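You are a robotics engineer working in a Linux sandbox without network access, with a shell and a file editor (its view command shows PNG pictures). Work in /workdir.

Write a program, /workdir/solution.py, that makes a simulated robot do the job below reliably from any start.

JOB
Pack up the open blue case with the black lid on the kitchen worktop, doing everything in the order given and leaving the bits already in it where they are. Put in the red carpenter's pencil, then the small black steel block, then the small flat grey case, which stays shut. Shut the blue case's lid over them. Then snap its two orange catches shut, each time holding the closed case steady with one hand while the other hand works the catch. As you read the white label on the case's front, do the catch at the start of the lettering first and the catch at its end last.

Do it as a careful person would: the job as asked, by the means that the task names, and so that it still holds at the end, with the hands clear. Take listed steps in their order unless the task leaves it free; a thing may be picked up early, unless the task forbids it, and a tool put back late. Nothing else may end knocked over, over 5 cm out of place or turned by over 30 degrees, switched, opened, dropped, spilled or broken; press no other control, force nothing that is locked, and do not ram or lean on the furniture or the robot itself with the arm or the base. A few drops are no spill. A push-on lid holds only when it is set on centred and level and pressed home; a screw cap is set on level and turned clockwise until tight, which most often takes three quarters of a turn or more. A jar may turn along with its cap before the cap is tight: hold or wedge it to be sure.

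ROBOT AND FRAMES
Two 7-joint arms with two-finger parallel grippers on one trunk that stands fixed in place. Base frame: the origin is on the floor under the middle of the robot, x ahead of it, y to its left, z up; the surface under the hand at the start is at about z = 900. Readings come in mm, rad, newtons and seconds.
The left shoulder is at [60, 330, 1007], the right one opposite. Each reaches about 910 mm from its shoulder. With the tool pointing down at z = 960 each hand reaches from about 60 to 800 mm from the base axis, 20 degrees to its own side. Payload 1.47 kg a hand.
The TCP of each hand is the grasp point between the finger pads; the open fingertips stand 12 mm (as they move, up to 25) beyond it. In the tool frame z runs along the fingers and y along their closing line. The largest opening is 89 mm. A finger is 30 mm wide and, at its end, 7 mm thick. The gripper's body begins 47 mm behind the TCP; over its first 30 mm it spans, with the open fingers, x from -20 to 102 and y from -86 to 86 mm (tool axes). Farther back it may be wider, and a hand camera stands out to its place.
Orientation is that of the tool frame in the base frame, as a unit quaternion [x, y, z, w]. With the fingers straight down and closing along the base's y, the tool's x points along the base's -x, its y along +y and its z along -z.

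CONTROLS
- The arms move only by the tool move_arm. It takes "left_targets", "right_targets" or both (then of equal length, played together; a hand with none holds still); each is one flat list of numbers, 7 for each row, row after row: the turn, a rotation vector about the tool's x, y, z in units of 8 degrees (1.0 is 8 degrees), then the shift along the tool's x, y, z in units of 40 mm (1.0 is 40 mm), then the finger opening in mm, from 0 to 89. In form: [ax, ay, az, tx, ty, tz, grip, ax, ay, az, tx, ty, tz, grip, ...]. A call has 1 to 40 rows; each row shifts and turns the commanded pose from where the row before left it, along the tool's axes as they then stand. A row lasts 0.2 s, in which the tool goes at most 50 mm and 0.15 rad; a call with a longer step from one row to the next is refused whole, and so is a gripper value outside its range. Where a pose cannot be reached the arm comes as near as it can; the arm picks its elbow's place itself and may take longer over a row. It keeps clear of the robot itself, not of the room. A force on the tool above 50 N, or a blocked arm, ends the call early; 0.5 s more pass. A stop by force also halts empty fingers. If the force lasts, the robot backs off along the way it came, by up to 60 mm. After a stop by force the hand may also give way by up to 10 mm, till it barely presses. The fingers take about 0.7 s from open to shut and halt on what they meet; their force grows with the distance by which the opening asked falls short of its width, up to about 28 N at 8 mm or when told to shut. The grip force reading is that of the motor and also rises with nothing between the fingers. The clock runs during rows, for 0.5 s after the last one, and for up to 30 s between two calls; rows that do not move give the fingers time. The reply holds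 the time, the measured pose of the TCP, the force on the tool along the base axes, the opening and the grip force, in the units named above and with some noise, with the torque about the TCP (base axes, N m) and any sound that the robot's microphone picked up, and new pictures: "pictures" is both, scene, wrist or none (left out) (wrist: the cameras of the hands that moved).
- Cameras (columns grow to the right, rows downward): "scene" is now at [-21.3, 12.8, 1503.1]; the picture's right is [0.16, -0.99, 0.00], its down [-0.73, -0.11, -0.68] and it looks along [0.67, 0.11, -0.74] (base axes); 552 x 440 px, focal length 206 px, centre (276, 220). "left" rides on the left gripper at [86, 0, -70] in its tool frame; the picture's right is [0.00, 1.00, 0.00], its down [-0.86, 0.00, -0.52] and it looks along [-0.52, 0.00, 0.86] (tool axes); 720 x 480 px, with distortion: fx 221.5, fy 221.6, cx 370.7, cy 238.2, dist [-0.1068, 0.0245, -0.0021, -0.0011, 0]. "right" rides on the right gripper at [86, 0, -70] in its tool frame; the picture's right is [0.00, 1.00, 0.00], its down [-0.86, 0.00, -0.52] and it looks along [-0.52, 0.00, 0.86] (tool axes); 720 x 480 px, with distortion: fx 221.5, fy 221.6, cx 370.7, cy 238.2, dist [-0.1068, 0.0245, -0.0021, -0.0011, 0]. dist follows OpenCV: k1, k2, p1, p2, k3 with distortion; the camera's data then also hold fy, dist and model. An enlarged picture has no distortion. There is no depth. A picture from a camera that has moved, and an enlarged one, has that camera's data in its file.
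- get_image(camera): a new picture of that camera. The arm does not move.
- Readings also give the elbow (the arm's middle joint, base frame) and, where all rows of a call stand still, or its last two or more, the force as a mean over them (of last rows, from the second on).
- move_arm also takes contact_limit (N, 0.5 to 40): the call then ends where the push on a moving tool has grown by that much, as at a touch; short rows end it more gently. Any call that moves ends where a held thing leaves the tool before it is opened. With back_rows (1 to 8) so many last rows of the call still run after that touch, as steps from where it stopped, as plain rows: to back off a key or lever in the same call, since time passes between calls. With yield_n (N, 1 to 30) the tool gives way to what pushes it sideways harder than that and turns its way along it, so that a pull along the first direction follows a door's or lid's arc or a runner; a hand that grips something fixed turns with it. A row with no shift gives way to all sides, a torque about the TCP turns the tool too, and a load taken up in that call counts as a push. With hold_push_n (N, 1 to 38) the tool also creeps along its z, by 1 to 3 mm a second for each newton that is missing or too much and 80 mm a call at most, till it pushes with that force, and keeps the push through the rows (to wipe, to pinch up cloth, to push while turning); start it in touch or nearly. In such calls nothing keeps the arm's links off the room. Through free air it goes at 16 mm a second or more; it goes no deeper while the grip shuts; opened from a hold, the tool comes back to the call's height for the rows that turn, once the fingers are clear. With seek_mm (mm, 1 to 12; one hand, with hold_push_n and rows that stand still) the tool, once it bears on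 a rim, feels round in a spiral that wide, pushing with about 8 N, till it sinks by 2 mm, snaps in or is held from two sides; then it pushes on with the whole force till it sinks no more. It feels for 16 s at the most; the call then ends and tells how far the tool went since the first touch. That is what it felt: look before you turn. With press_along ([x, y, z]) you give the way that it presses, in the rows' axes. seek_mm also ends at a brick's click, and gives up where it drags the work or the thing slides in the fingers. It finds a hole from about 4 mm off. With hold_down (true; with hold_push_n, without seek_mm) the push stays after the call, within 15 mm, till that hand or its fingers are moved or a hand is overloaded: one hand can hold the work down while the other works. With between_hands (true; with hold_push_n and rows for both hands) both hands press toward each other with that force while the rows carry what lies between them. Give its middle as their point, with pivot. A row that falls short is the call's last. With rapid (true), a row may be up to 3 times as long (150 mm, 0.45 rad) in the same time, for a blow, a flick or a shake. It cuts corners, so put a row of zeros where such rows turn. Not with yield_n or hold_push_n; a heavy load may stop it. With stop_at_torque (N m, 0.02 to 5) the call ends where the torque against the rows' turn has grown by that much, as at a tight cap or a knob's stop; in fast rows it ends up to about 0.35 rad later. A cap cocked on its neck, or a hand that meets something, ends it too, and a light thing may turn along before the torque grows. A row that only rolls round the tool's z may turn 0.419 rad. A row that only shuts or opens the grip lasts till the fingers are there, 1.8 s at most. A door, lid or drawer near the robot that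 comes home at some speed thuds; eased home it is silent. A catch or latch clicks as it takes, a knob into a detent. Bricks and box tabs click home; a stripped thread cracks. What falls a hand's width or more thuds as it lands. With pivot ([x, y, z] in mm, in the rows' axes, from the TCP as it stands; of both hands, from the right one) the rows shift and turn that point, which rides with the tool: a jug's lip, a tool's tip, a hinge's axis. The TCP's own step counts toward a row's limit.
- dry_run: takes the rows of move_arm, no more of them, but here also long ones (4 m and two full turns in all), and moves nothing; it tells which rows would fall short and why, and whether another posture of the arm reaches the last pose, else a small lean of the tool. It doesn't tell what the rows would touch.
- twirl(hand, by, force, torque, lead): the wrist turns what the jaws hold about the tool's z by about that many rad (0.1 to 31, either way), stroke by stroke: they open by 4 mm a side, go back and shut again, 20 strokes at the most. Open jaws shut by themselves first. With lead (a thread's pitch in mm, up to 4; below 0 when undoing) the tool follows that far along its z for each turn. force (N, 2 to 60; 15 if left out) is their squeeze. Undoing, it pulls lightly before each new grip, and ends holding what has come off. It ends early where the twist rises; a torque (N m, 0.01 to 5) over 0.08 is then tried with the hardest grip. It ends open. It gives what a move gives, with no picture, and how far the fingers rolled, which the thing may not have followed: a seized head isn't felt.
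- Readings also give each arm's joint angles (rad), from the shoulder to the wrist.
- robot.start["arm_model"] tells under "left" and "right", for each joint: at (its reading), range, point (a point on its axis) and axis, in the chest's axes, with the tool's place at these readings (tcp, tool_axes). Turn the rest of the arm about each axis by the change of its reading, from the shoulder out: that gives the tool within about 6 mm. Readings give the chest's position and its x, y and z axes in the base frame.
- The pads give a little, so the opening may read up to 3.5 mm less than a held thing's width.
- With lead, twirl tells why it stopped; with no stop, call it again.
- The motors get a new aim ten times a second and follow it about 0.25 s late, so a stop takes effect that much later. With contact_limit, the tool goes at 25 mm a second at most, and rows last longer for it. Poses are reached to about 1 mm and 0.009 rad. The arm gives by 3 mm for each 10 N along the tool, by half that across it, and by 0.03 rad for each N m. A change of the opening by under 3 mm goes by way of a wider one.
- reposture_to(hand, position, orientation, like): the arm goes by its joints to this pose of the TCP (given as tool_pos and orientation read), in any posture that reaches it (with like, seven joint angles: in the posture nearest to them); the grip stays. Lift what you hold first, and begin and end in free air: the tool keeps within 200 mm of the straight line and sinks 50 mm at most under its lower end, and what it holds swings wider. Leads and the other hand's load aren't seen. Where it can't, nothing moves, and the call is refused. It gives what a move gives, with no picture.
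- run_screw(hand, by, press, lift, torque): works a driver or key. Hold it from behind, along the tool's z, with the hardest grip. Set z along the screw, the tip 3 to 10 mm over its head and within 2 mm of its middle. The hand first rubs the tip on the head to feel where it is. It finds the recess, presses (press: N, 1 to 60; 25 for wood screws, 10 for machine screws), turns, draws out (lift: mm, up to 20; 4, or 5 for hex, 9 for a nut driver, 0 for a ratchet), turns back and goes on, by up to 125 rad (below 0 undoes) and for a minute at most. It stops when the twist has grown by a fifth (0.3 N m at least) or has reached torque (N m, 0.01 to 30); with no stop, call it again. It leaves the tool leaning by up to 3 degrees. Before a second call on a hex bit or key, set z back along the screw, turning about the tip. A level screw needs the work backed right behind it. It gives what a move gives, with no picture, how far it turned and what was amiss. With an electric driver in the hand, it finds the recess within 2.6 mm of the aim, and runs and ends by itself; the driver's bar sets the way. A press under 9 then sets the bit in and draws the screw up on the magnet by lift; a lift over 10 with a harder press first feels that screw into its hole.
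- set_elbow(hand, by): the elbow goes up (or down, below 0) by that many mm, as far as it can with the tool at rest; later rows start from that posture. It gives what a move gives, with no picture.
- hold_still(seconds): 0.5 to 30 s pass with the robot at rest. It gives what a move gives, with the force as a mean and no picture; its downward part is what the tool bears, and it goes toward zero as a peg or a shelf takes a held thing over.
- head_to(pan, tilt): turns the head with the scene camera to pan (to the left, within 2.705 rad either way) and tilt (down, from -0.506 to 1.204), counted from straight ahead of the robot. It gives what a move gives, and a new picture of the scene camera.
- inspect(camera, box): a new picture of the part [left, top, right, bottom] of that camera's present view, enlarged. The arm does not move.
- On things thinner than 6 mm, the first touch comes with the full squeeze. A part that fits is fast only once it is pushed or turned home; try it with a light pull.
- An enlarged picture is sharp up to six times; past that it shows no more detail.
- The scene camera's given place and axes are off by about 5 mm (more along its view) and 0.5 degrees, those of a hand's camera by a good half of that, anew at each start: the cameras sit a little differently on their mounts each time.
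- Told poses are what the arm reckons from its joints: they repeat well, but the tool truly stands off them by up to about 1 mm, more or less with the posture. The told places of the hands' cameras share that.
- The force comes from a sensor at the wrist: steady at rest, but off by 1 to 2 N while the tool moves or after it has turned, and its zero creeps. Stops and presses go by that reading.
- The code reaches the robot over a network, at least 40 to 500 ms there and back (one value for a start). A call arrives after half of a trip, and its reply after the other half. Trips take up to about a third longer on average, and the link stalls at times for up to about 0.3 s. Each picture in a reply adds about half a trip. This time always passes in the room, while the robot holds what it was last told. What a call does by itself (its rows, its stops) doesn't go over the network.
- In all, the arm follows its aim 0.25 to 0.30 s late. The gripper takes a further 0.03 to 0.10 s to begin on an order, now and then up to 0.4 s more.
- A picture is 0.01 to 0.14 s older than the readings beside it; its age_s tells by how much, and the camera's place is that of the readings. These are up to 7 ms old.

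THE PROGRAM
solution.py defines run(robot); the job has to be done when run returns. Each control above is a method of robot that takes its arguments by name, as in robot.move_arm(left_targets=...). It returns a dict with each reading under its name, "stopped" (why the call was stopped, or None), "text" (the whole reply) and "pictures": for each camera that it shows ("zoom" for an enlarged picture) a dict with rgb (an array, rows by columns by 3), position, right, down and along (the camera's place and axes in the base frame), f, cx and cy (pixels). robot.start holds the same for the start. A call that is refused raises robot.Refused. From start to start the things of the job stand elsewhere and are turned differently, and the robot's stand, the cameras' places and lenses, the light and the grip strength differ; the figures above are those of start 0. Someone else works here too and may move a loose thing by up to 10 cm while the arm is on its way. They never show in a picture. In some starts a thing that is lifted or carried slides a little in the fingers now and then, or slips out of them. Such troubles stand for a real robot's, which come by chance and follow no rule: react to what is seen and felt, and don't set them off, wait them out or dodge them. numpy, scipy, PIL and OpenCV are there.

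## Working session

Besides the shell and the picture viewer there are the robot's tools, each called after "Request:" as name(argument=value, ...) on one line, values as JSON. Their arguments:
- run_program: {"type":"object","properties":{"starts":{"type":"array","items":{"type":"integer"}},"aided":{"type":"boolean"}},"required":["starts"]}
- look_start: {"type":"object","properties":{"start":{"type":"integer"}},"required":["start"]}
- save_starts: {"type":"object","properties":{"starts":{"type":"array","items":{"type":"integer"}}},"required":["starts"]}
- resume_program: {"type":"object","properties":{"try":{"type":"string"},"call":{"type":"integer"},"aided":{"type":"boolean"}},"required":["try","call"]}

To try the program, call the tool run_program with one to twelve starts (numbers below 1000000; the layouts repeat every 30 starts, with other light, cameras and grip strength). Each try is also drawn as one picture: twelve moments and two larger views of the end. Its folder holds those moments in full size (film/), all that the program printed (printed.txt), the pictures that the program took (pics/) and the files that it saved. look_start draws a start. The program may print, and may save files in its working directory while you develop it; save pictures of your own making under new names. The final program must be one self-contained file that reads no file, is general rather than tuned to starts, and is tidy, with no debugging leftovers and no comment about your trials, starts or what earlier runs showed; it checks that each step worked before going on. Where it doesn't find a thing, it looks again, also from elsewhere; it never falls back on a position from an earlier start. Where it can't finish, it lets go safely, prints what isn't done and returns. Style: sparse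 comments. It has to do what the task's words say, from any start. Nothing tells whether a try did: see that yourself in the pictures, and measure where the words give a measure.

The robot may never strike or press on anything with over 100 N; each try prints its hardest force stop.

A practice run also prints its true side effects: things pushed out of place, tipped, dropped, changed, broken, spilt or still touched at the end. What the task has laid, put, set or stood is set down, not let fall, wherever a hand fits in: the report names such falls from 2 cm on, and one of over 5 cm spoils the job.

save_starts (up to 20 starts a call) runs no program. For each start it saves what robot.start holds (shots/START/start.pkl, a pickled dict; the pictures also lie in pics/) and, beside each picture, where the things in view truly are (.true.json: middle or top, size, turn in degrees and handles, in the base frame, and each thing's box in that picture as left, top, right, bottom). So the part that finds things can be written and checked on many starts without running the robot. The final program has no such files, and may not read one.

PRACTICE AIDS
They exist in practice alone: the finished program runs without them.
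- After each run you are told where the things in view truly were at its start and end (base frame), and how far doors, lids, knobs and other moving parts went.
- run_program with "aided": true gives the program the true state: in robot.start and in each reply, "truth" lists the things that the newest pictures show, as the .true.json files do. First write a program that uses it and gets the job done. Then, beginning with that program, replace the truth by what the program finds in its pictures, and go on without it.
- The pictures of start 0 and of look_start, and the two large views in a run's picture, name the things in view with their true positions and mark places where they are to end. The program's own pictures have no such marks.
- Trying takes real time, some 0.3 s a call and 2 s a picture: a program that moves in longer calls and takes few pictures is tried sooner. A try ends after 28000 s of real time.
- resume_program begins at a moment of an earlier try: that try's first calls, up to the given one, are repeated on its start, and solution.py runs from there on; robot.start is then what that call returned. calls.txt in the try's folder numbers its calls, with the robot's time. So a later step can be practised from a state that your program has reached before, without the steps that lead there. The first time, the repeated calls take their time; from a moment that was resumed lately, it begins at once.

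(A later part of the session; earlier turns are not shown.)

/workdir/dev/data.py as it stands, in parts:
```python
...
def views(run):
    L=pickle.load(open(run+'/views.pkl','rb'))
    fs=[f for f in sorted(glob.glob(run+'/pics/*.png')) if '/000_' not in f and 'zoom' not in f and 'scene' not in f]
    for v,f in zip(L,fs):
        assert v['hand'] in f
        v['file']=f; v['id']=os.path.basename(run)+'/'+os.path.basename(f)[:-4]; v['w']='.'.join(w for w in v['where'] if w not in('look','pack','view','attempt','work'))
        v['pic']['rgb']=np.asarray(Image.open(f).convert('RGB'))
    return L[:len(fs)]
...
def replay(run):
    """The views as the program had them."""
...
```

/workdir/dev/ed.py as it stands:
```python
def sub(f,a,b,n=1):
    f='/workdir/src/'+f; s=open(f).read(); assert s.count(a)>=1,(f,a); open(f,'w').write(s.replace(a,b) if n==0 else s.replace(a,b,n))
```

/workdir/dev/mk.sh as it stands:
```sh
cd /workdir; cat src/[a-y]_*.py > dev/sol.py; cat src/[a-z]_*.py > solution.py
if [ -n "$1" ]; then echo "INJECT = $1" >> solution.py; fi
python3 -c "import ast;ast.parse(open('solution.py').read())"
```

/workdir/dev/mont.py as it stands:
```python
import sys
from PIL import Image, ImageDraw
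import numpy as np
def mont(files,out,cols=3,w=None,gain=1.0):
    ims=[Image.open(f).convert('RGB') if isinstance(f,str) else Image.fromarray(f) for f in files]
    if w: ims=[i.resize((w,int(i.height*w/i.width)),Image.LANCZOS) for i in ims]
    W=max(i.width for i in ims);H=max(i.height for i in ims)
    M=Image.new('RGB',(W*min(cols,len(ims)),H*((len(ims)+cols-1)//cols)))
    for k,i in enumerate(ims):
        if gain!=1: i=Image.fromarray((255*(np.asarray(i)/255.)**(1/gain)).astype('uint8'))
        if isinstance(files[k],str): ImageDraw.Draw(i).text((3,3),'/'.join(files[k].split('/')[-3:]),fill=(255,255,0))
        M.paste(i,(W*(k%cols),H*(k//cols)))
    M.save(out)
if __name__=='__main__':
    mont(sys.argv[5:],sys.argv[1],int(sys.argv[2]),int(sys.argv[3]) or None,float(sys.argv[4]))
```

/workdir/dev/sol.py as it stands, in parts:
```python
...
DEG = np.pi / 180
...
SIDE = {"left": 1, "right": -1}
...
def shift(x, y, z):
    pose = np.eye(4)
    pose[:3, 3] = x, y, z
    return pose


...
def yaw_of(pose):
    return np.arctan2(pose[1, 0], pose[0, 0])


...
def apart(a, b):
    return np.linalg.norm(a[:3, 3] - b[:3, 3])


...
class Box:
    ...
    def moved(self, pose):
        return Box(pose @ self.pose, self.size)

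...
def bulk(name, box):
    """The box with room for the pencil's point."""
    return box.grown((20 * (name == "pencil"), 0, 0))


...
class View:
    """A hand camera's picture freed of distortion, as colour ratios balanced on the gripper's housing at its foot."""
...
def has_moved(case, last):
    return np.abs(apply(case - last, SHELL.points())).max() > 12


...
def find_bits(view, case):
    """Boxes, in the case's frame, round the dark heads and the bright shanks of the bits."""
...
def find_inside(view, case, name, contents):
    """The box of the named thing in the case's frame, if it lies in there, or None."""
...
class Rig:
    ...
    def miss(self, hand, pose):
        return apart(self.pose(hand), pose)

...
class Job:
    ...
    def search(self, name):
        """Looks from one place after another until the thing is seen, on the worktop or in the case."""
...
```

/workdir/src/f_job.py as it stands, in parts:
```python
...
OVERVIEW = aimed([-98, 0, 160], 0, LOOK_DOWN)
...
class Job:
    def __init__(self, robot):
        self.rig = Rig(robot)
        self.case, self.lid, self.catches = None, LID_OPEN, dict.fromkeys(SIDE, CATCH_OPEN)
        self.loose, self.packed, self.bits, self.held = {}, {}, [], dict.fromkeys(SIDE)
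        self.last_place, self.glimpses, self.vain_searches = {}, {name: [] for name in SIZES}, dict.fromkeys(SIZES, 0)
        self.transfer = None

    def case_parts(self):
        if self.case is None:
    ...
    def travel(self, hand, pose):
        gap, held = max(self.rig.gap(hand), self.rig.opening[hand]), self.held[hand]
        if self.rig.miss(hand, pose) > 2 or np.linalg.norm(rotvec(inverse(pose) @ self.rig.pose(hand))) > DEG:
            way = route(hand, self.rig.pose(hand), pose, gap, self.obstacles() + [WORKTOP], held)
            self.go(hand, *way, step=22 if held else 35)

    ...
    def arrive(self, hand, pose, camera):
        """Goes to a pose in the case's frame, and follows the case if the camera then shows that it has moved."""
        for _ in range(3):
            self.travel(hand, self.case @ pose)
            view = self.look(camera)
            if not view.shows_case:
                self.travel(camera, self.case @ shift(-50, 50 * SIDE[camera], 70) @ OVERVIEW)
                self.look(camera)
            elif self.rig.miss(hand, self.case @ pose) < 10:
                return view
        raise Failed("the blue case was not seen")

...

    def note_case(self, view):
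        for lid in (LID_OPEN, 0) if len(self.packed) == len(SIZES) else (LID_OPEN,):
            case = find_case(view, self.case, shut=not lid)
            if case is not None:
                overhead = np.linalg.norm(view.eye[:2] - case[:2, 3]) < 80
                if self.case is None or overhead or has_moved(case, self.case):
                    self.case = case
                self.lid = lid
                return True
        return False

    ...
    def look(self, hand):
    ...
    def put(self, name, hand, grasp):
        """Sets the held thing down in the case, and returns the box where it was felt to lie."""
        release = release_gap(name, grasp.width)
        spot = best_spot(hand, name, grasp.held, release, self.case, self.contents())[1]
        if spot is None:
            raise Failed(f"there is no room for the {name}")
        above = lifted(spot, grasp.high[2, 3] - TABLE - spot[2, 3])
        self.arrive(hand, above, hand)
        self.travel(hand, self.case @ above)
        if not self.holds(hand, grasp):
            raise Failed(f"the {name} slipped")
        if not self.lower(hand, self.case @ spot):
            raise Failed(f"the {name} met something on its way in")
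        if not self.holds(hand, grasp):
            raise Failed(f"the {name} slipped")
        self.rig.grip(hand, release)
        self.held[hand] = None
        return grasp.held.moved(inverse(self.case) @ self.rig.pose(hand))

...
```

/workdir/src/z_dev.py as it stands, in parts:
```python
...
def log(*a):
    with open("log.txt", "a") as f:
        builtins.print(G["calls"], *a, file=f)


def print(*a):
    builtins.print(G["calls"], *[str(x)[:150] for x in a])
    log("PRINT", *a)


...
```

Request:
run_program(starts=[65,72,64], aided=true)

```text
start 65: the program ran to its end; ended at 657 s after 314 calls; force stops 0; side effects: none; picture: runs/017_start65/film.png
truly, at the start (base frame, mm): carpenter pencil middle [403.0, 272.0, 904.0], turned 164.0 degrees; boring bit case top [472.0, 0.0, 905.0], turned -90.0 degrees; steel spacer middle [444.0, -371.0, 909.0], turned -19.0 degrees; driver bit case middle [482.0, -270.0, 911.0], turned -90.0 degrees; boring bit case lid middle [594.0, 0.0, 1085.0], turned to 95.0 degrees (shut 0.0, open 105.0); boring bit case middle [472.0, 0.0, 935.0], turned -90.0 degrees; left case catch middle [340.0, 96.0, 966.0], turned to 45.0 degrees (shut 0.0, open 80.0); right case catch middle [340.0, -96.0, 966.0], turned to 45.0 degrees (shut 0.0, open 80.0); boring bit middle [416.0, -61.0, 916.0], turned -92.0 degrees; boring bit middle [417.0, 59.0, 916.0], turned -86.0 degrees; driver bit case catch middle [445.0, -270.0, 928.0], turned to -0.0 degrees (shut 0.0, open 80.0); boring bit middle [472.0, -60.0, 916.0], turned -92.0 degrees; work glove middle [693.0, -249.0, 1463.0]; boring bit middle [472.0, 59.0, 916.0], turned -88.0 degrees
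truly, at the end (base frame, mm): carpenter pencil middle [497.0, 3.0, 909.0], turned 90.0 degrees; boring bit case top [472.0, 0.0, 905.0], turned -90.0 degrees; steel spacer middle [412.0, -1.0, 915.0], turned -97.0 degrees; driver bit case middle [479.0, -273.0, 911.0], turned -90.0 degrees; boring bit case lid middle [594.0, 0.0, 1085.0], turned to 95.1 degrees (shut 0.0, open 105.0); boring bit case middle [472.0, 0.0, 935.0], turned -90.0 degrees; left case catch middle [340.0, 96.0, 966.0], turned to 45.0 degrees (shut 0.0, open 80.0); right case catch middle [340.0, -96.0, 966.0], turned to 45.0 degrees (shut 0.0, open 80.0); driver bit case catch middle [441.0, -273.0, 928.0], turned to -0.0 degrees (shut 0.0, open 80.0); driver bit case lid middle [479.0, -273.0, 929.0], turned to -0.0 degrees (shut 0.0, open 105.0); screw clamp middle [649.0, 288.0, 1471.0], turned -90.0 degrees; boring bit middle [416.0, -61.0, 916.0], turned -92.0 degrees; boring bit middle [471.0, -60.0, 916.0], turned -91.0 degrees; clamp pad middle [678.0, 288.0, 1455.0], slid to 0.1 (shut -12.0, open 8.0); boring bit middle [528.0, -62.0, 916.0], turned -91.0 degrees; boring bit middle [422.0, 59.0, 915.0], turned -86.0 degrees
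truly, parts that move: boring bit case lid turns from 0 (shut) to 105 (open) degrees: 95 at the start, 95 to 95.1 on the way, 95.1 at the end; left case catch turns from 0 (shut) to 80 (open) degrees: 45 at the start, 45 to 45 on the way, 45 at the end; right case catch turns from 0 (shut) to 80 (open) degrees: 45 at the start, 45 to 45 on the way, 45 at the end; driver bit case catch turns from 0 (shut) to 80 (open) degrees: -0 at the start, -0 to -0 on the way, -0 at the end; driver bit case lid turns from 0 (shut) to 105 (open) degrees: -0 at the start, -0 to 0.1 on the way, -0 at the end; clamp pad slides from -12 (shut) to 8 (open) mm: 0.1 at the start, 0.1 to 0.1 on the way, 0.1 at the end
38 the right hand was stopped: INJECTED
63 the fingers missed the steel block
77 the right hand was stopped: INJECTED
104 the right hand was stopped: INJECTED
130 the blue case was not seen
159 the blue case was not seen
188 the blue case was not seen
217 the blue case was not seen
246 the blue case was not seen
275 the blue case was not seen
304 the blue case was not seen
313 Not done: put in the grey case, shut the lid, snap the left catch, snap the right catch

start 72: the program ran to its end; ended at 502 s after 204 calls; force stops 0; side effects: distance block on the floor; picture: runs/017_start72/film.png
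truly, at the start (base frame, mm): carpenter pencil middle [536.0, 337.0, 904.0], turned 148.0 degrees; boring bit case top [498.0, 50.0, 905.0], turned -90.0 degrees; steel spacer middle [472.0, -287.0, 909.0], turned -121.0 degrees; driver bit case middle [481.0, -179.0, 911.0], turned 61.0 degrees; boring bit case lid middle [620.0, 50.0, 1085.0], turned to 95.0 degrees (shut 0.0, open 105.0); boring bit case middle [498.0, 50.0, 935.0], turned -90.0 degrees; left case catch middle [366.0, 146.0, 966.0], turned to 45.0 degrees (shut 0.0, open 80.0); right case catch middle [366.0, -46.0, 966.0], turned to 45.0 degrees (shut 0.0, open 80.0); boring bit middle [442.0, -11.0, 916.0], turned -92.0 degrees; boring bit middle [443.0, 109.0, 916.0], turned -86.0 degrees; driver bit case lid middle [481.0, -179.0, 929.0], turned to -0.0 degrees (shut 0.0, open 105.0); boring bit middle [498.0, -10.0, 916.0], turned -92.0 degrees
truly, at the end (base frame, mm): carpenter pencil middle [522.0, 52.0, 909.0], turned 89.0 degrees; boring bit case top [498.0, 50.0, 905.0], turned -90.0 degrees; driver bit case middle [481.0, -179.0, 911.0], turned 61.0 degrees; boring bit case lid middle [620.0, 50.0, 1085.0], turned to 95.1 degrees (shut 0.0, open 105.0); boring bit case middle [498.0, 50.0, 935.0], turned -90.0 degrees; left case catch middle [366.0, 146.0, 966.0], turned to 45.0 degrees (shut 0.0, open 80.0); right case catch middle [366.0, -46.0, 966.0], turned to 45.0 degrees (shut 0.0, open 80.0); driver bit case catch middle [514.0, -197.0, 928.0], turned to -0.0 degrees (shut 0.0, open 80.0); driver bit case lid middle [481.0, -179.0, 929.0], turned to -0.0 degrees (shut 0.0, open 105.0); screw clamp middle [699.0, 338.0, 1471.0], turned -90.0 degrees; boring bit middle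 [443.0, 109.0, 916.0], turned -86.0 degrees; boring bit middle [498.0, 109.0, 916.0], turned -88.0 degrees; boring bit middle [553.0, 109.0, 916.0], turned -91.0 degrees
truly, parts that move: boring bit case lid turns from 0 (shut) to 105 (open) degrees: 95 at the start, 95 to 95.1 on the way, 95.1 at the end; left case catch turns from 0 (shut) to 80 (open) degrees: 45 at the start, 45 to 45 on the way, 45 at the end; right case catch turns from 0 (shut) to 80 (open) degrees: 45 at the start, 45 to 45 on the way, 45 at the end; driver bit case lid turns from 0 (shut) to 105 (open) degrees: -0 at the start, -0 to -0 on the way, -0 at the end; driver bit case catch turns from 0 (shut) to 80 (open) degrees: -0 at the start, -0 to -0 on the way, -0 at the end; dishwasher start button slides from 0 (shut) to 4 (open) mm: -0 at the start, -0 to -0 on the way, -0 at the end
36 the right hand was stopped: INJECTED
51 the right hand was stopped: INJECTED
89 the steel block was not found
123 the steel block was not found
157 the steel block was not found
191 the steel block was not found
202 the steel block was not where it had been seen
203 Not done: put in the steel block, put in the grey case, shut the lid, snap the left catch, snap the right catch

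start 64: the program ran to its end; ended at 606 s after 231 calls; force stops 0; side effects: none; picture: runs/017_start64/film.png
truly, at the start (base frame, mm): carpenter pencil middle [684.0, 214.0, 904.0], turned -13.0 degrees; boring bit case top [540.0, -96.0, 905.0], turned -90.0 degrees; steel spacer middle [431.0, -479.0, 909.0], turned -162.0 degrees; driver bit case middle [503.0, -374.0, 911.0], turned 94.0 degrees; boring bit case lid middle [662.0, -96.0, 1085.0], turned to 95.0 degrees (shut 0.0, open 105.0); boring bit case middle [540.0, -96.0, 935.0], turned -90.0 degrees; left case catch middle [408.0, 0.0, 966.0], turned to 45.0 degrees (shut 0.0, open 80.0); right case catch middle [408.0, -192.0, 966.0], turned to 45.0 degrees (shut 0.0, open 80.0); work glove middle [643.0, -199.0, 1463.0]; screw clamp middle [599.0, 338.0, 1471.0], turned -90.0 degrees; boring bit middle [485.0, -37.0, 916.0], turned -86.0 degrees
truly, at the end (base frame, mm): carpenter pencil middle [521.0, -110.0, 909.0], turned -84.0 degrees; boring bit case top [540.0, -96.0, 905.0], turned -90.0 degrees; steel spacer middle [480.0, -190.0, 922.0], turned 170.0 degrees; driver bit case middle [503.0, -374.0, 911.0], turned 94.0 degrees; boring bit case lid middle [662.0, -96.0, 1085.0], turned to 95.1 degrees (shut 0.0, open 105.0); boring bit case middle [540.0, -96.0, 935.0], turned -90.0 degrees; left case catch middle [408.0, 0.0, 966.0], turned to 45.0 degrees (shut 0.0, open 80.0); right case catch middle [408.0, -192.0, 966.0], turned to 45.0 degrees (shut 0.0, open 80.0); driver bit case lid middle [503.0, -374.0, 929.0], turned to -0.0 degrees (shut 0.0, open 105.0); driver bit case catch middle [540.0, -371.0, 928.0], turned to -0.0 degrees (shut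 0.0, open 80.0); screw clamp middle [599.0, 338.0, 1471.0], turned -90.0 degrees; boring bit middle [510.0, -156.0, 912.0], turned -76.0 degrees; boring bit middle [544.0, -156.0, 915.0], turned -91.0 degrees; clamp pad middle [629.0, 338.0, 1455.0], slid to 0.1 (shut -12.0, open 8.0); boring bit middle [596.0, -158.0, 916.0], turned -91.0 degrees; clamp arm middle [591.0, 338.0, 1499.0], slid to 0.0 (shut -31.0, open 55.0)
truly, parts that move: boring bit case lid turns from 0 (shut) to 105 (open) degrees: 95 at the start, 95 to 95.1 on the way, 95.1 at the end; left case catch turns from 0 (shut) to 80 (open) degrees: 45 at the start, 45 to 45 on the way, 45 at the end; right case catch turns from 0 (shut) to 80 (open) degrees: 45 at the start, 45 to 45 on the way, 45 at the end; clamp pad slides from -12 (shut) to 8 (open) mm: 0.1 at the start, 0.1 to 0.1 on the way, 0.1 at the end; driver bit case lid turns from 0 (shut) to 105 (open) degrees: -0 at the start, -0 to -0 on the way, -0 at the end; driver bit case catch turns from 0 (shut) to 80 (open) degrees: -0 at the start, -0 to -0 on the way, -0 at the end; dishwasher start button slides from 0 (shut) to 4 (open) mm: -0 at the start, -0 to -0 on the way, -0 at the end; clamp arm slides from -31 (shut) to 55 (open) mm: 0 at the start, 0 to 0 on the way, 0 at the end
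40 the right hand was stopped: INJECTED
55 the right hand was stopped: INJECTED
93 the steel block was not found
127 the steel block was not found
161 the steel block was not found
195 the steel block was not found
229 the steel block was not found
230 Not done: put in the steel block, put in the grey case, shut the lid, snap the left catch, snap the right catch
```

```bash
cd /workdir; cut -c1-220 runs/017_start65/log.txt | sed 's/| q.*//' | awk '$1>=104 && $1<=135'; cat dev/show.py; ls runs/017_start65/pics | head -60 | tr '\n' ' '
```

```text
104 move put.arrive.travel right 251.8 18 [412.4, -6.2, 1033.4] F [0.0, -0.2, -0.1] gap 0.0 heard: thud STOP INJECTED 
104 PRINT the right hand was stopped: INJECTED
105 move back_off.withdraw right 253.5 5 [412.4, -6.2, 1033.4] F [-0.1, -0.3, -0.2] gap 0.0  
106 move back_off.withdraw right 254.9 4 [412.0, -6.4, 1057.8] F [0.2, -0.3, 0.0] gap 0.0  
107 move back_off.withdraw right 255.7 1 [412.0, -6.2, 1057.9] F [0.0, -0.1, -0.2] gap 0.0  
108 move search.look_at.travel right 259.1 14 [363.0, -6.6, 1080.3] F [0.1, -0.1, 0.0] gap 0.0  
109 move search.look_at right 260.7 2 [362.9, -6.5, 1080.3] F [0.0, 0.0, -0.1] gap 88.8  
110 look search.look_at right case True m1.00 s0.91 lid 95 [1.4 0.8 0.1] 2.4s
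111 move search.seen_inside.look_down.travel right 264.1 1 [374.9, 0.6, 1059.8] F [0.2, 0.1, 0.4] gap 88.8  
112 look search.seen_inside.look_down.arrive right case True m1.00 s0.92 lid 95 [1.3 0.8 0.1] 1.9s
112 inside steel block 0.83 [-58.5  -0.5  14. ]
112 plan grey case [ 478.5 -271.5  915.5] 90 right (0, 0, 0, 19, 12) 31.6 -0.2 0.4
113 move approach.travel right 270.4 17 [479.3, -271.6, 998.9] F [-0.1, -0.2, -0.2] gap 88.8  
114 look approach right case False m0.00 s0.28 lid 95 [1.3 0.8 0.1] | gre [ 2.4 -0.   0.1] 1.4s
114 plan grey case [ 479.  -272.4  915.5] 90 right (0, 0, 0, 19, 12) 32.3 -0.2 0.4
115 move take right 275.3 13 [479.2, -272.3, 934.9] F [0.0, 0.0, 0.3] gap 88.8  
116 move take right 276.5 3 [479.2, -272.3, 928.6] F [0.0, 0.0, 0.0] gap 88.8  
117 move take right 278.2 2 [479.3, -272.4, 928.7] F [0.1, 0.1, -0.2] gap 75.5  
118 move take right 280.4 8 [478.7, -272.3, 1034.5] F [0.0, 0.0, -2.4] gap 75.5  
119 move put.arrive.travel right 284.5 17 [436.7, 80.7, 1034.8] F [0.3, 0.0, -2.5] gap 75.5  
120 look put.arrive right case False m1.00 s0.29 lid 95 [1.3 0.8 0.1] 0.2s
121 move put.arrive.travel right 287.4 9 [324.4, -49.8, 1128.9] F [0.4, -0.3, -2.5] gap 75.5  
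122 look put.arrive right case True m1.00 s0.53 lid 95 [1.3 0.8 0.1] 0.1s
123 move put.arrive.travel right 290.2 9 [435.2, 81.8, 1034.6] F [-0.1, 0.1, -2.9] gap 75.5  
124 look put.arrive right case False m1.00 s0.29 lid 95 [1.3 0.8 0.1] 0.3s
125 move put.arrive.travel right 293.1 9 [325.1, -49.6, 1131.5] F [-0.1, 0.1, -2.5] gap 75.2  
126 look put.arrive right case True m1.00 s0.59 lid 95 [1.3 0.8 0.1] 0.1s
127 move put.arrive.travel right 295.8 9 [435.5, 81.9, 1035.0] F [0.3, 0.2, -1.9] gap 75.5  
128 look put.arrive right case False m1.00 s0.29 lid 95 [1.3 0.8 0.1] 0.3s
129 move put.arrive.travel right 298.8 9 [324.8, -50.5, 1129.3] F [0.1, -0.1, -2.3] gap 75.2  
130 look put.arrive right case True m1.00 s0.59 lid 95 [1.3 0.8 0.1] 0.1s
130 PRINT the blue case was not seen
131 move back_off.withdraw right 300.6 5 [325.1, -50.4, 1129.6] F [0.1, -0.2, -2.3] gap 75.2  
132 move back_off.withdraw right 301.4 1 [325.1, -50.3, 1129.6] F [0.1, -0.1, -2.3] gap 75.2  
133 move back_off.withdraw.travel right 305.5 17 [479.5, -271.4, 1034.7] F [0.1, 0.2, -2.1] gap 75.2  
134 move back_off.withdraw.lower right 310.1 20 [479.7, -273.9, 936.1] F [0.1, 0.1, -1.8] gap 75.2  
135 move back_off.withdraw.lower right 312.0 10 [479.4, -273.8, 928.7] F [-0.2, -0.3, -1.7] gap 75.2 STOP stopped in row 6 (right hand): the force on the tool changed by as much as was asked; the commanded pose now lies 
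import sys,os
from data import *
fs=[pick('../runs/'+a.split(':')[0],int(c)) for a in sys.argv[3:] for c in a.split(':')[1].split(',')]
os.system(f"python3 mont.py m.png {sys.argv[1]} {sys.argv[2]} 0.8 "+' '.join(fs))
000_left.json 000_left.png 000_right.json 000_right.png 000_scene.json 000_scene.png 001_left.json 001_left.png 002_right.json 002_right.png 005_left.json 005_left.png 008_right.json 008_right.png 012_left.json 012_left.png 016_left.json 016_left.png 025_left.json 025_left.png 036_left.json 036_left.png 041_right.json 041_right.png 058_right.json 058_right.png 060_right.json 060_right.png 075_right.json 075_right.png 078_right.json 078_right.png 089_right.json 089_right.png 093_right.json 093_right.png 107_right.json 107_right.png 109_right.json 109_right.png 122_right.json 122_right.png 125_right.json 125_right.png 139_right.json 139_right.png 141_right.json 141_right.png 144_right.json 144_right.png 150_right.json 150_right.png 153_right.json 153_right.png 155_right.json 155_right.png 157_right.json 157_right.png 159_right.json 159_right.png 
```

```bash
cd /workdir; cut -c1-220 runs/017_start64/log.txt | sed 's/| q.*//' | awk '$1>=39 && $1<=66'; echo;  cut -c1-220 runs/017_start72/log.txt | sed 's/| q.*//' | awk '$1>=34 && $1<=58 || $1>=196'; cd dev; python3 show.py 2 720 017_start64:63,61 017_start72:57,200
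```

```text
39 move take right 105.1 8 [431.2, -479.1, 1031.5] F [-0.1, -0.2, -0.7] gap 35.3  
40 move put.arrive.travel right 109.6 16 [470.0, -291.2, 1032.1] F [0.2, -0.2, 0.0] gap 0.0 STOP INJECTED 
40 PRINT the right hand was stopped: INJECTED
41 move back_off.withdraw right 111.3 5 [470.0, -291.2, 1032.1] F [0.4, -0.4, 0.1] gap 0.0  
42 move back_off.withdraw right 112.8 4 [469.6, -291.3, 1056.8] F [0.4, -0.1, -0.3] gap 0.0  
43 move back_off.withdraw right 113.7 1 [469.8, -291.3, 1057.0] F [0.1, -0.3, -0.1] gap 0.0  
44 move search.look_at.travel right 118.2 19 [420.1, -290.6, 1079.2] F [0.3, 0.1, -0.1] gap 0.0  
45 move search.look_at right 120.0 2 [420.2, -290.7, 1079.7] F [0.5, 0.3, 0.2] gap 88.7  
46 look search.look_at right case True m1.00 s0.93 lid 95 [ 0.3  1.3 -0.2] | ste [ 0.5  1.1 -0.7] | gre [-0.3 -1.8 -0.3] 2.8s
46 plan steel block [ 430.  -287.5  909. ] 86 right (0, 0, 0, 22, 2) 11.4 2.4 3.2
47 move approach right 124.7 2 [420.2, -290.7, 1079.7] F [0.4, 0.1, 0.3] gap 41.9  
48 move approach.travel right 128.6 16 [430.7, -287.2, 997.0] F [-0.1, 0.0, 0.1] gap 41.9  
49 look approach right case False m1.00 s0.27 lid 95 [ 0.3  1.3 -0.2] | ste [  0.5  -4.5 -17. ] 2.4s
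49 plan steel block [ 435.5 -287.7  909. ] -110 right (0, 0, 0, 22, 2) 13.6 2.4 3.2
49 route right [ 430.7 -287.2  997. ] [ 430.7 -337.2  997. ] [ 435.5 -287.7  997. ] 0.2s
50 move approach.travel right 139.7 37 [434.6, -288.0, 996.7] F [0.1, 0.0, -0.1] gap 41.9  
51 move take right 143.0 13 [435.7, -287.5, 933.0] F [0.5, 0.2, 0.0] gap 41.9  
52 move take right 144.5 4 [435.8, -287.7, 927.0] F [0.1, -0.1, 0.0] gap 41.9  
53 move take right 145.9 2 [435.8, -287.7, 927.0] F [0.0, -0.1, 0.2] gap 18.0  
54 move take right 148.1 7 [434.6, -287.2, 1032.5] F [0.0, -0.2, -0.4] gap 18.0  
55 move put.arrive.travel right 153.7 22 [468.4, -155.2, 1031.7] F [0.1, -0.6, 0.0] gap 0.0 STOP INJECTED 
55 PRINT the right hand was stopped: INJECTED
56 move back_off.withdraw right 155.4 5 [468.4, -155.2, 1031.7] F [0.2, -0.5, 0.4] gap 0.0  
57 move back_off.withdraw right 156.9 4 [468.2, -155.4, 1056.5] F [-0.1, -0.3, 0.1] gap 0.0  
58 move back_off.withdraw right 157.8 1 [468.1, -155.3, 1056.2] F [0.1, -0.1, 0.3] gap 0.0  
59 move search.look_at.travel right 159.9 7 [418.5, -155.3, 1079.6] F [0.6, 0.1, -0.1] gap 0.0  
60 move search.look_at right 161.6 2 [418.5, -155.2, 1079.8] F [0.3, 0.0, 0.5] gap 88.7  
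61 look search.look_at right case True m1.00 s0.93 lid 95 [ 0.3  1.3 -0.2] 1.6s
62 move search.seen_inside.look_down.travel right 164.8 2 [442.1, -93.9, 1060.1] F [0.5, -0.3, 0.3] gap 88.7  
63 look search.seen_inside.look_down.arrive right case True m1.00 s0.91 lid 95 [ 0.8 -0.3 -0.3] 0.9s
63 inside steel block 0 None
64 move search.look_at.park.travel right 168.8 10 [399.9, -420.1, 1151.6] F [0.3, 0.3, -0.2] gap 88.7  
65 move search.look_at.travel left 170.9 6 [550.6, 329.4, 1079.4] F [0.8, -0.6, -0.6] gap 88.7  
66 look search.look_at left case True m1.00 s0.46 lid 95 [ 0.8 -0.3 -0.3] 5.7s

34 move take right 85.7 2 [470.6, -285.4, 927.1] F [0.2, 0.2, 0.2] gap 20.1  
35 move take right 87.8 7 [470.4, -285.4, 1032.4] F [0.2, 0.5, -0.5] gap 20.1  
36 move put.arrive.travel right 91.3 11 [469.3, -197.8, 1031.9] F [0.0, 0.1, 0.1] gap 0.0 STOP INJECTED 
36 PRINT the right hand was stopped: INJECTED
37 move back_off.withdraw right 93.1 5 [469.3, -197.8, 1031.9] F [-0.2, 0.2, -0.2] gap 0.0  
38 move back_off.withdraw right 94.6 4 [470.0, -198.4, 1057.7] F [-0.2, 0.3, 0.3] gap 0.0  
39 move back_off.withdraw right 95.5 1 [470.0, -198.4, 1057.5] F [-0.2, 0.2, 0.1] gap 0.0  
40 move search.look_at.travel right 98.2 10 [418.6, -198.2, 1079.4] F [-1.4, -0.4, -0.4] gap 0.0  
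41 move search.look_at right 100.0 2 [418.8, -198.2, 1079.4] F [-1.4, -0.4, -0.3] gap 88.7  
42 look search.look_at right case True m0.91 s0.63 lid 95 [ 0.9 11.7  0.1] | ste [-0.4  1.9 -4.3] | gre [ 3.2 -1.5 -0.1] 2.4s
42 plan steel block [ 419.  -241.3  909. ] 134 right (3, 0, 0, 22, 2) 15.8 5.0 3.0
43 move approach right 104.2 2 [418.8, -198.2, 1079.4] F [-1.4, -0.5, -0.5] gap 56.7  
44 move approach.travel right 107.0 10 [419.0, -241.0, 997.1] F [-0.1, 0.2, 0.1] gap 56.7  
45 look approach right case False m0.74 s0.23 lid 95 [ 0.9 11.7  0.1] | ste [-1.7  1.   2.5] | gre [ 1.7  0.1 -0.8] 2.8s
45 plan steel block [ 417.4 -241.1  909. ] 141 right (3, 0, 0, 22, 2) 18.7 5.0 3.0
46 move approach.travel right 111.2 2 [417.7, -241.3, 995.8] F [-0.2, 0.1, 0.0] gap 56.7  
47 move take right 114.5 13 [417.7, -241.4, 932.5] F [-0.3, 0.1, 0.1] gap 56.7  
48 move take right 116.0 4 [416.5, -241.1, 927.1] F [0.3, -0.1, -0.3] gap 56.7  
49 move take right 117.5 2 [416.7, -241.3, 927.3] F [0.3, -0.1, -0.1] gap 34.7  
50 move take right 119.6 7 [418.1, -241.2, 1031.2] F [0.0, -0.2, -0.4] gap 34.7  
51 move put.arrive.travel right 123.1 10 [418.1, -176.6, 1031.2] F [0.1, 0.1, 0.1] gap 0.0 heard: thud STOP INJECTED 
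51 PRINT the right hand was stopped: INJECTED
52 move back_off.withdraw right 124.8 5 [418.1, -176.6, 1031.2] F [0.1, 0.1, -0.1] gap 0.0  
53 move back_off.withdraw right 126.3 4 [418.0, -176.6, 1056.1] F [-0.1, -0.1, -0.2] gap 0.0  
54 move back_off.withdraw right 127.2 1 [417.9, -176.4, 1055.8] F [-0.1, -0.1, -0.2] gap 0.0  
55 move search.look_at.travel right 129.8 9 [368.5, -176.2, 1080.0] F [-1.1, -0.3, -0.6] gap 0.0  
56 move search.look_at right 131.6 2 [368.6, -176.4, 1079.9] F [-1.3, -0.6, -0.5] gap 88.7  
57 look search.look_at right case True m1.00 s0.87 lid 95 [ 0.9 11.7  0.1] | gre [ 3.2 -0.4  0. ] 1.8s
58 move search.seen_inside.look_down.travel right 135.8 7 [401.8, 61.8, 1059.8] F [-1.1, -0.9, -0.4] gap 88.7  
196 move search.look_at.park.travel right 484.8 14 [400.3, -421.5, 1150.6] F [-1.2, -0.5, -0.1] gap 88.7  
197 move search.look_at.travel left 487.4 5 [501.5, 321.9, 1079.3] F [-0.1, 0.1, 0.3] gap 88.7  
198 look search.look_at left case True m1.00 s0.47 lid 95 [1.8 2.2 0.2] 0.1s
198 plan steel block [ 286.9 -208.4  917.5] 67 right (0, 0, 0, 22, 2) 59.7 4.9 0.0
199 move approach.park.travel left 490.4 5 [400.9, 419.0, 1150.0] F [-0.1, 0.2, 0.2] gap 88.7  
200 move approach right 491.9 2 [399.8, -420.3, 1150.6] F [-1.5, -0.8, -0.8] gap 39.7  
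201 move approach.travel right 495.2 13 [287.5, -207.2, 997.3] F [0.3, 0.2, -0.3] gap 39.7  
202 look approach right case False m0.00 s0.00 lid 95 [1.8 2.2 0.2] | ste lost 2.4s
202 PRINT the steel block was not where it had been seen
203 move clear_hands.park.travel right 502.1 13 [399.8, -420.2, 1149.3] F [-1.3, -0.5, -0.7] gap 39.7  
203 PRINT Not done: put in the steel block, put in the grey case, shut the lid, snap the left catch, snap the right catch
203 time 502.1 real 1082 cpu 158Traceback (most recent call last):
  File "/workdir/dev/show.py", line 4, in <module>
    os.system(f"python3 mont.py m.png {sys.argv[1]} {sys.argv[2]} 0.8 "+' '.join(fs))
                                                                        ~~~~~~~~^^^^
TypeError: sequence item 3: expected str instance, NoneType found
```

View /workdir/dev/m.png

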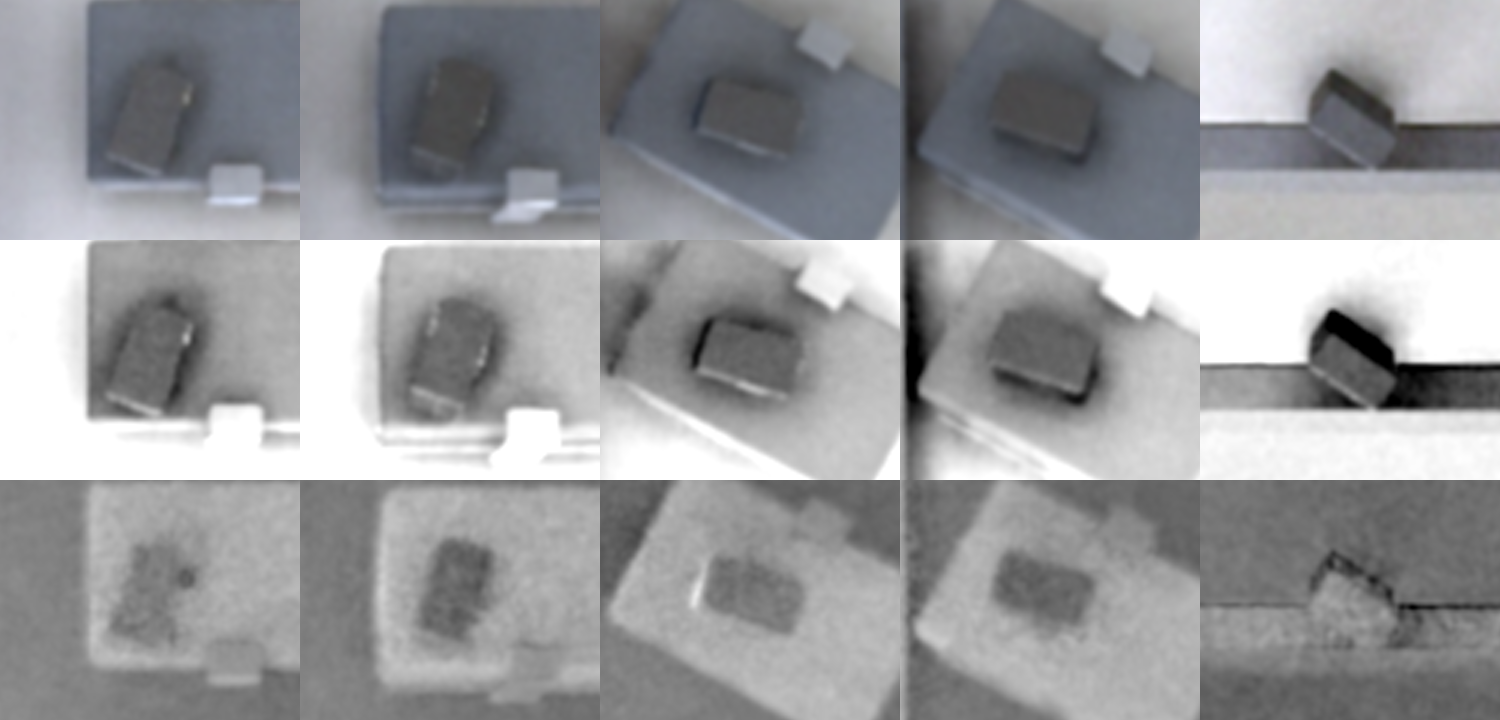

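```bash
cd /workdir/dev; python3 show.py 2 720 017_start64:63,49 017_start72:42,57
```

```text
(no output)
```

View /workdir/dev/m.png

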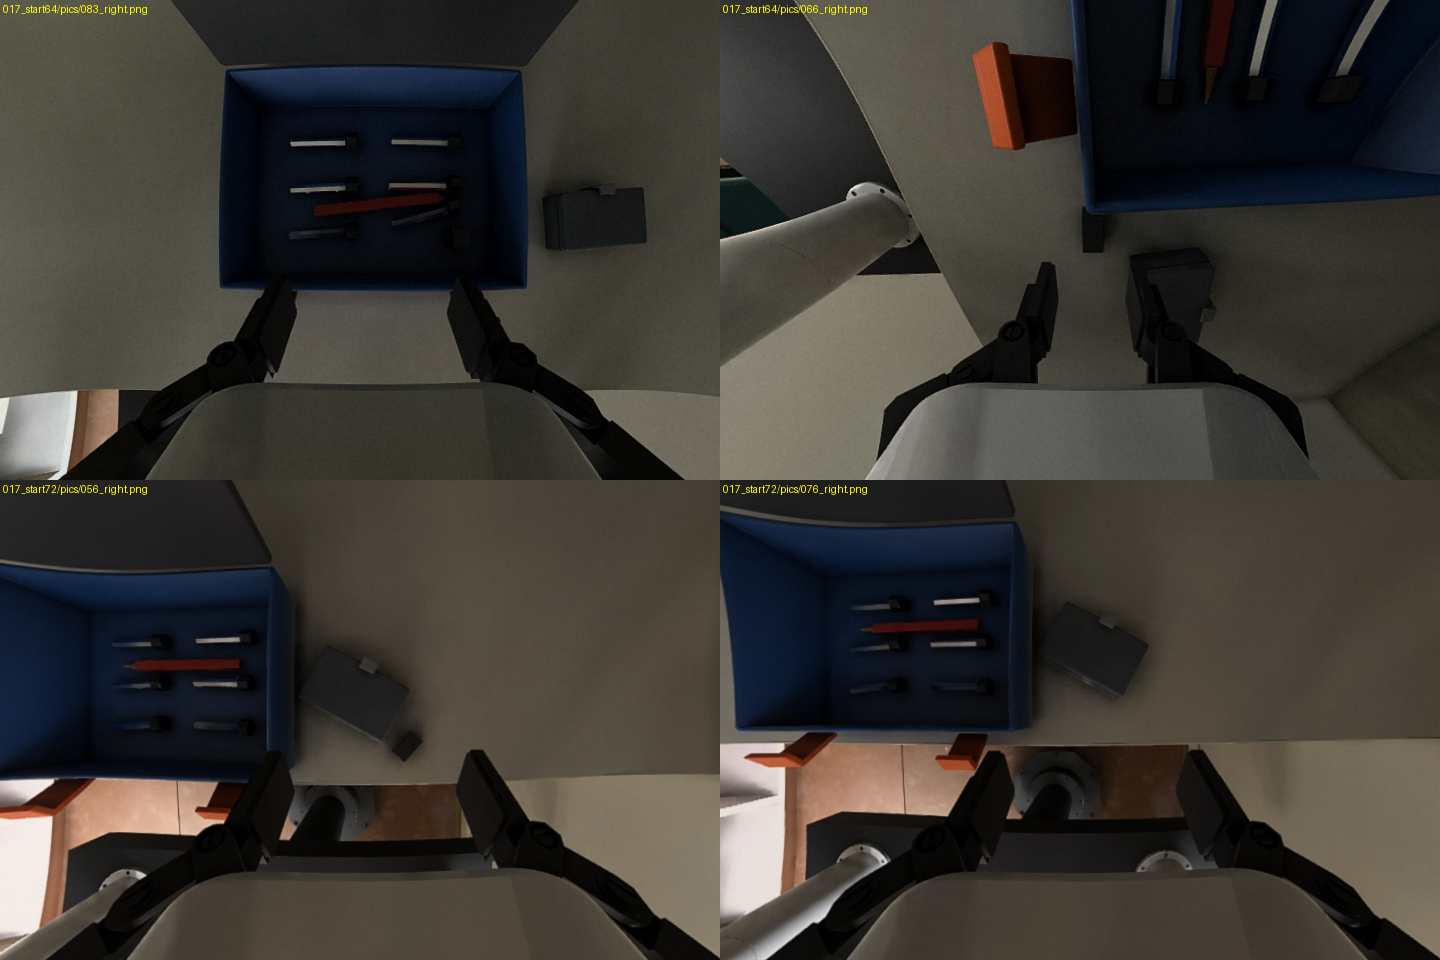

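```bash
cd /workdir/dev; cat data.py; python3 - <<'EOF'
import glob,re
import numpy as np
n=0
for f in sorted(glob.glob('../runs/01[1-7]_*/log.txt')):
    last=None
    for l in open(f):
        m=re.search(r'look (\S+) \w+ case (\w+) m(\S+) s(\S+) lid \d+ \[([^\]]*)\]',l)
        if m:
            e=np.array(m[5].split(),float); n+=1
            if np.abs(e[:2]).max()>4.5 and m[5]!=last and 'survey' not in m[1]: print(f[8:20],l[:120].strip())
            last=m[5]
print(n)
EOF
```

```text
import pickle,glob,os
from PIL import Image
from sol import *
np.set_printoptions(precision=1,suppress=True,linewidth=200)
NM={'pencil':'carpenter pencil','steel block':'steel spacer','grey case':'driver bit case'}
def views(run):
    L=pickle.load(open(run+'/views.pkl','rb'))
    fs=[f for f in sorted(glob.glob(run+'/pics/*.png')) if '/000_' not in f and 'zoom' not in f and 'scene' not in f]
    for v,f in zip(L,fs):
        assert v['hand'] in f
        v['file']=f; v['id']=os.path.basename(run)+'/'+os.path.basename(f)[:-4]; v['w']='.'.join(w for w in v['where'] if w not in('look','pack','view','attempt','work'))
        v['pic']['rgb']=np.asarray(Image.open(f).convert('RGB'))
    return L[:len(fs)]
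def tr(v,name):
    return [t for t in v['truth'] or [] if t['name']==NM.get(name,name) and 'centre' in t]
def prepared(run,cal=True):
    offs={h:[] for h in SIDE}
    for i,v in enumerate(views(run)):
        h=v['hand'];T=v['tool']
        if v['gap']>=88 and T[2,3]<1250:
            o,m=camera_offset(View(v['pic']),T,v['gap'])
            if m>0.8: offs[h].append(o)
        w=View(v['pic'],T[:3,:3]@np.median(offs[h] if cal and offs[h] else [np.zeros(3)],0))
        w.hidden|=w.cover([p.grown(1.5).moved(T) for p in gripper(v['gap'])])
        if v['held']: w.hidden|=w.cover([Box(*v['held']).grown(8).moved(T)])
        t=tr(v,'boring bit case')
        v['C']=flat(*t[0]['centre'][:2],(t[0]['yaw']+90)*DEG) if t else v['case']
        yield v,w
def err(C,T):
    return 'None' if C is None else str(np.r_[(C-T)[:2,3],wrap(2*(yaw_of(C)-yaw_of(T)))/2/DEG])
from mont import mont
def draw(w,boxes,img=None,k=2,crop=None):
    im=np.exp(w.log)-6 if img is None else np.dstack([img]*3)
    if img is None: im=255*np.clip(im/np.percentile(im,90),0,1)**.7
    im=cv2.resize(np.clip(im,0,255).astype(np.uint8),None,fx=k,fy=k,interpolation=cv2.INTER_CUBIC)
    for b in boxes:
        for p in w.project(apply(b.pose,outline(w,b)[0])):
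            x,y=((p+.5)*k-.5).round().astype(int)
            if 0<=x<im.shape[1] and 0<=y<im.shape[0]: im[y,x]=(0,255,0)
    if crop: im=im[crop[1]*k:crop[3]*k,crop[0]*k:crop[2]*k]
    return im
def replay(run):
    """The views as the program had them."""
    for v in views(run):
        T=v['tool']
        w=View(v['pic'],T[:3,:3]@np.median(v['offsets'] or [np.zeros(3)],0))
        w.hidden|=w.cover([p.grown(1.5).moved(T) for p in gripper(v['gap'])]+([p.grown(5).moved(v['other'][0]) for p in gripper(v['other'][1])] if 'other' in v else []))
        if v['held']: w.hidden|=w.cover([Box(*v['held']).grown(8).moved(T)])
        t=tr(v,'boring bit case')
        v['C']=flat(*t[0]['centre'][:2],(t[0]['yaw']+90)*DEG) if t else v['case']
        yield v,w
def pick(run,call):
    for v in views(run):
        if v['call']==call: return v['file']
011_start16/ 31 look put.arrive left case True m1.00 s0.40 lid 95 [-1.2  6.2 -0.5] 0.1s
011_start16/ 33 look put.arrive left case True m1.00 s0.42 lid 95 [-1.3  6.2 -0.5] 0.1s
012_start13/ 39 look search.look_at right case True m1.00 s0.34 lid 95 [-12.6  -1.7   3.5] | ste [ 1.  -1.6  3.1] | gre [ 0.5  2.1 -1
012_start13/ 53 look search.look_at right case True m0.91 s0.32 lid 95 [-2.8 -5.7  0.2] | ste [ 0.9 -2.  -2.1] | gre [ 0.3 -2.1 -1.6]
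012_start23/ 36 look search.look_at right case True m0.81 s0.32 lid 95 [-17.6  -3.7   6.6] | ste [-2.6 -0.4 -5.8] 3.3s
017_start72/ 42 look search.look_at right case True m0.91 s0.63 lid 95 [ 0.9 11.7  0.1] | ste [-0.4  1.9 -4.3] | gre [ 3.2 -1.5 -0.1]
1166
```

```bash
cd /workdir/dev; cat > /tmp/e.py <<'EOF'
from ed import sub
sub('f_job.py', '''                overhead = np.linalg.norm(view.eye[:2] - case[:2, 3]) < 80
                if self.case is None or overhead or has_moved(case, self.case):
                    self.case = case
''', '''                aside = np.linalg.norm(view.eye[:2] - case[:2, 3])
                if aside < max(80, self.seen_from_aside) or has_moved(case, self.case):
                    self.case, self.seen_from_aside = case, aside
''')
sub('f_job.py', '''    def note_case(self, view):
''', '''    def note_case(self, view):
        """Keeps the case's pose from the most nearly overhead look since it last moved."""
''')
sub('f_job.py', '''        self.transfer = None

''', '''        self.seen_from_aside, self.transfer = np.inf, None

''')
sub('f_job.py', '''            self.travel(hand, self.case @ pose)
            view = self.look(camera)
            if not view.shows_case:
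                self.travel(camera, self.case @ shift(-50, 50 * SIDE[camera], 70) @ OVERVIEW)
                self.look(camera)
            elif self.rig.miss(hand, self.case @ pose) < 10:
                return view
''', '''            aim = self.case @ pose
            self.travel(hand, aim)
            view = self.look(camera)
            if not view.shows_case:
                self.travel(camera, self.case @ shift(-50, 50 * SIDE[camera], 70) @ OVERVIEW)
                view = self.look(camera)
            if view.shows_case and apart(aim, self.case @ pose) < 10:
                self.travel(hand, self.case @ pose)
                return view
''')
sub('f_job.py', '''        self.arrive(hand, above, hand)
        self.travel(hand, self.case @ above)
''', '''        self.arrive(hand, above, hand)
''')
EOF
PYTHONPATH=. python3 /tmp/e.py; sh mk.sh; export OMP_NUM_THREADS=1
cat > h1.py <<'EOF'
import sys
from data import *
for run in sorted(glob.glob('../runs/'+sys.argv[1])):
    out=[]
    for v in views(run):
        if 'look_down' in v['w'] and 'shut_lid' not in v['w'] and len(v['packed'])<2:
            T=v['tool']; w=View(v['pic'],T[:3,:3]@np.median(v['offsets'] or [np.zeros(3)],0))
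            b=find_bits(w,v['C']); H=np.array([x.centre[:2] for x in b[::2]]).reshape(-1,2)
            if 'survey' in v['w']: H0=H; out.append(str(len(H)))
            else:
                d=np.linalg.norm(H[:,None]-H0,axis=-1).min(1)
                out.append(f"{(d<8).sum()}+{(d>=8).sum()}")
    print(run[8:],*out)
EOF
python3 h1.py '01[467]_*'
```

```text
Traceback (most recent call last):
  File "/workdir/dev/h1.py", line 8, in <module>
    b=find_bits(w,v['C']); H=np.array([x.centre[:2] for x in b[::2]]).reshape(-1,2)
                  ~^^^^^
KeyError: 'C'
```

```bash
cd /workdir/dev; export OMP_NUM_THREADS=1; sed -i "s/v\['C'\]/C/; s/^            b=find_bits/            t=tr(v,'boring bit case')[0]; C=flat(*t['centre'][:2],(t['yaw']+90)*DEG)\n            b=find_bits/" h1.py; python3 h1.py '01[467]_*'
```

```text
014_start42 6 6+0 6+0
014_start77 6 6+0 6+0 6+0
014_start78 6 6+0 6+0
014_start79 6 6 6+0 5+1
014_start81 6 6+0 5+1
014_start84 6 6+0 6+0 6+0
014_start85 6 6+0 6+0
014_start86 6 6+0 6+0
014_start87 6 6+0 6+0 5+1
014_start89 6 6+0 6+0
016_start109 6 6 6+0 6+0 5+1
016_start111 6 6+0 6+0 6+0
016_start61 6 6+0 5+1
016_start64 6 6+0 6+0 6+0 6+0 6+0 6+0 6+0
016_start65 6 6+0 6+0 6+0 6+0 6+0 6+0
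016_start72 6 6+0 6+0 6+0 6+0 6+0 6+0 6+0
017_start64 6 6 6+0 5+1 5+1 5+1 6+1 6+1
017_start65 6 6+0 6+0
017_start72 6 6+0 6+0 6+0 6+0 6+0 6+0
```

```bash
cd /workdir/dev; export OMP_NUM_THREADS=1; cat > h2.py <<'EOF'
import sys
from data import *
ims=[]
for v,w in replay('../runs/017_start64'):
    if 'seen_inside' in v['w'] and len(v['packed'])==1:
        b=find_bits(w,v['case'])
        r=find_inside(w,v['case'],'steel block',b+[bulk(n,Box(*p)) for n,p in v['packed'].items()])
        print(v['call'],[(*x.centre[:2].round().tolist(),round(yaw_of(x.pose)/DEG)) for x in b[::2]],r and r.centre,find_inside.info)
        ims.append(np.clip(find_inside.dbg[::-1,::-1]*400+80,0,255).astype(np.uint8))
cv2.imwrite('m.png',np.hstack(ims))
EOF
python3 h2.py
```

```text
63 [(52.0, 22.0, 90), (53.0, -99.0, 90), (1.0, -95.0, 90), (-0.0, 21.0, 93), (-25.0, -94.0, 105), (-52.0, 23.0, 93), (-62.0, -88.0, 90)] [-12. -56.  14.] 0.6285714285714286
97 [(53.0, -96.0, 90), (51.0, 24.0, 90), (-0.0, -95.0, 90), (-0.0, 23.0, 93), (-24.0, -92.0, 108), (-53.0, 25.0, 93)] [-12.5 -53.5  14. ] 0.5785714285714285
131 [(52.0, -96.0, 90), (51.0, 24.0, 90), (1.0, -95.0, 90), (-0.0, 23.0, 93), (-24.0, -93.0, 108), (-53.0, 25.0, 93)] [-11.5 -53.   14. ] 0.6992857142857143
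165 [(51.0, 24.0, 90), (52.0, -97.0, 90), (3.0, -94.0, 93), (-1.0, 23.0, 93), (-53.0, 25.0, 93), (-25.0, -94.0, 105), (-62.0, -88.0, 90)] [-11.5 -53.   14. ] 0.72
199 [(51.0, 24.0, 90), (53.0, -96.0, 90), (1.0, -94.0, 90), (-0.0, 23.0, 93), (-53.0, 25.0, 93), (-25.0, -93.0, 105), (-62.0, -87.0, 90)] [-11.5 -51.5  14. ] 0.745
```

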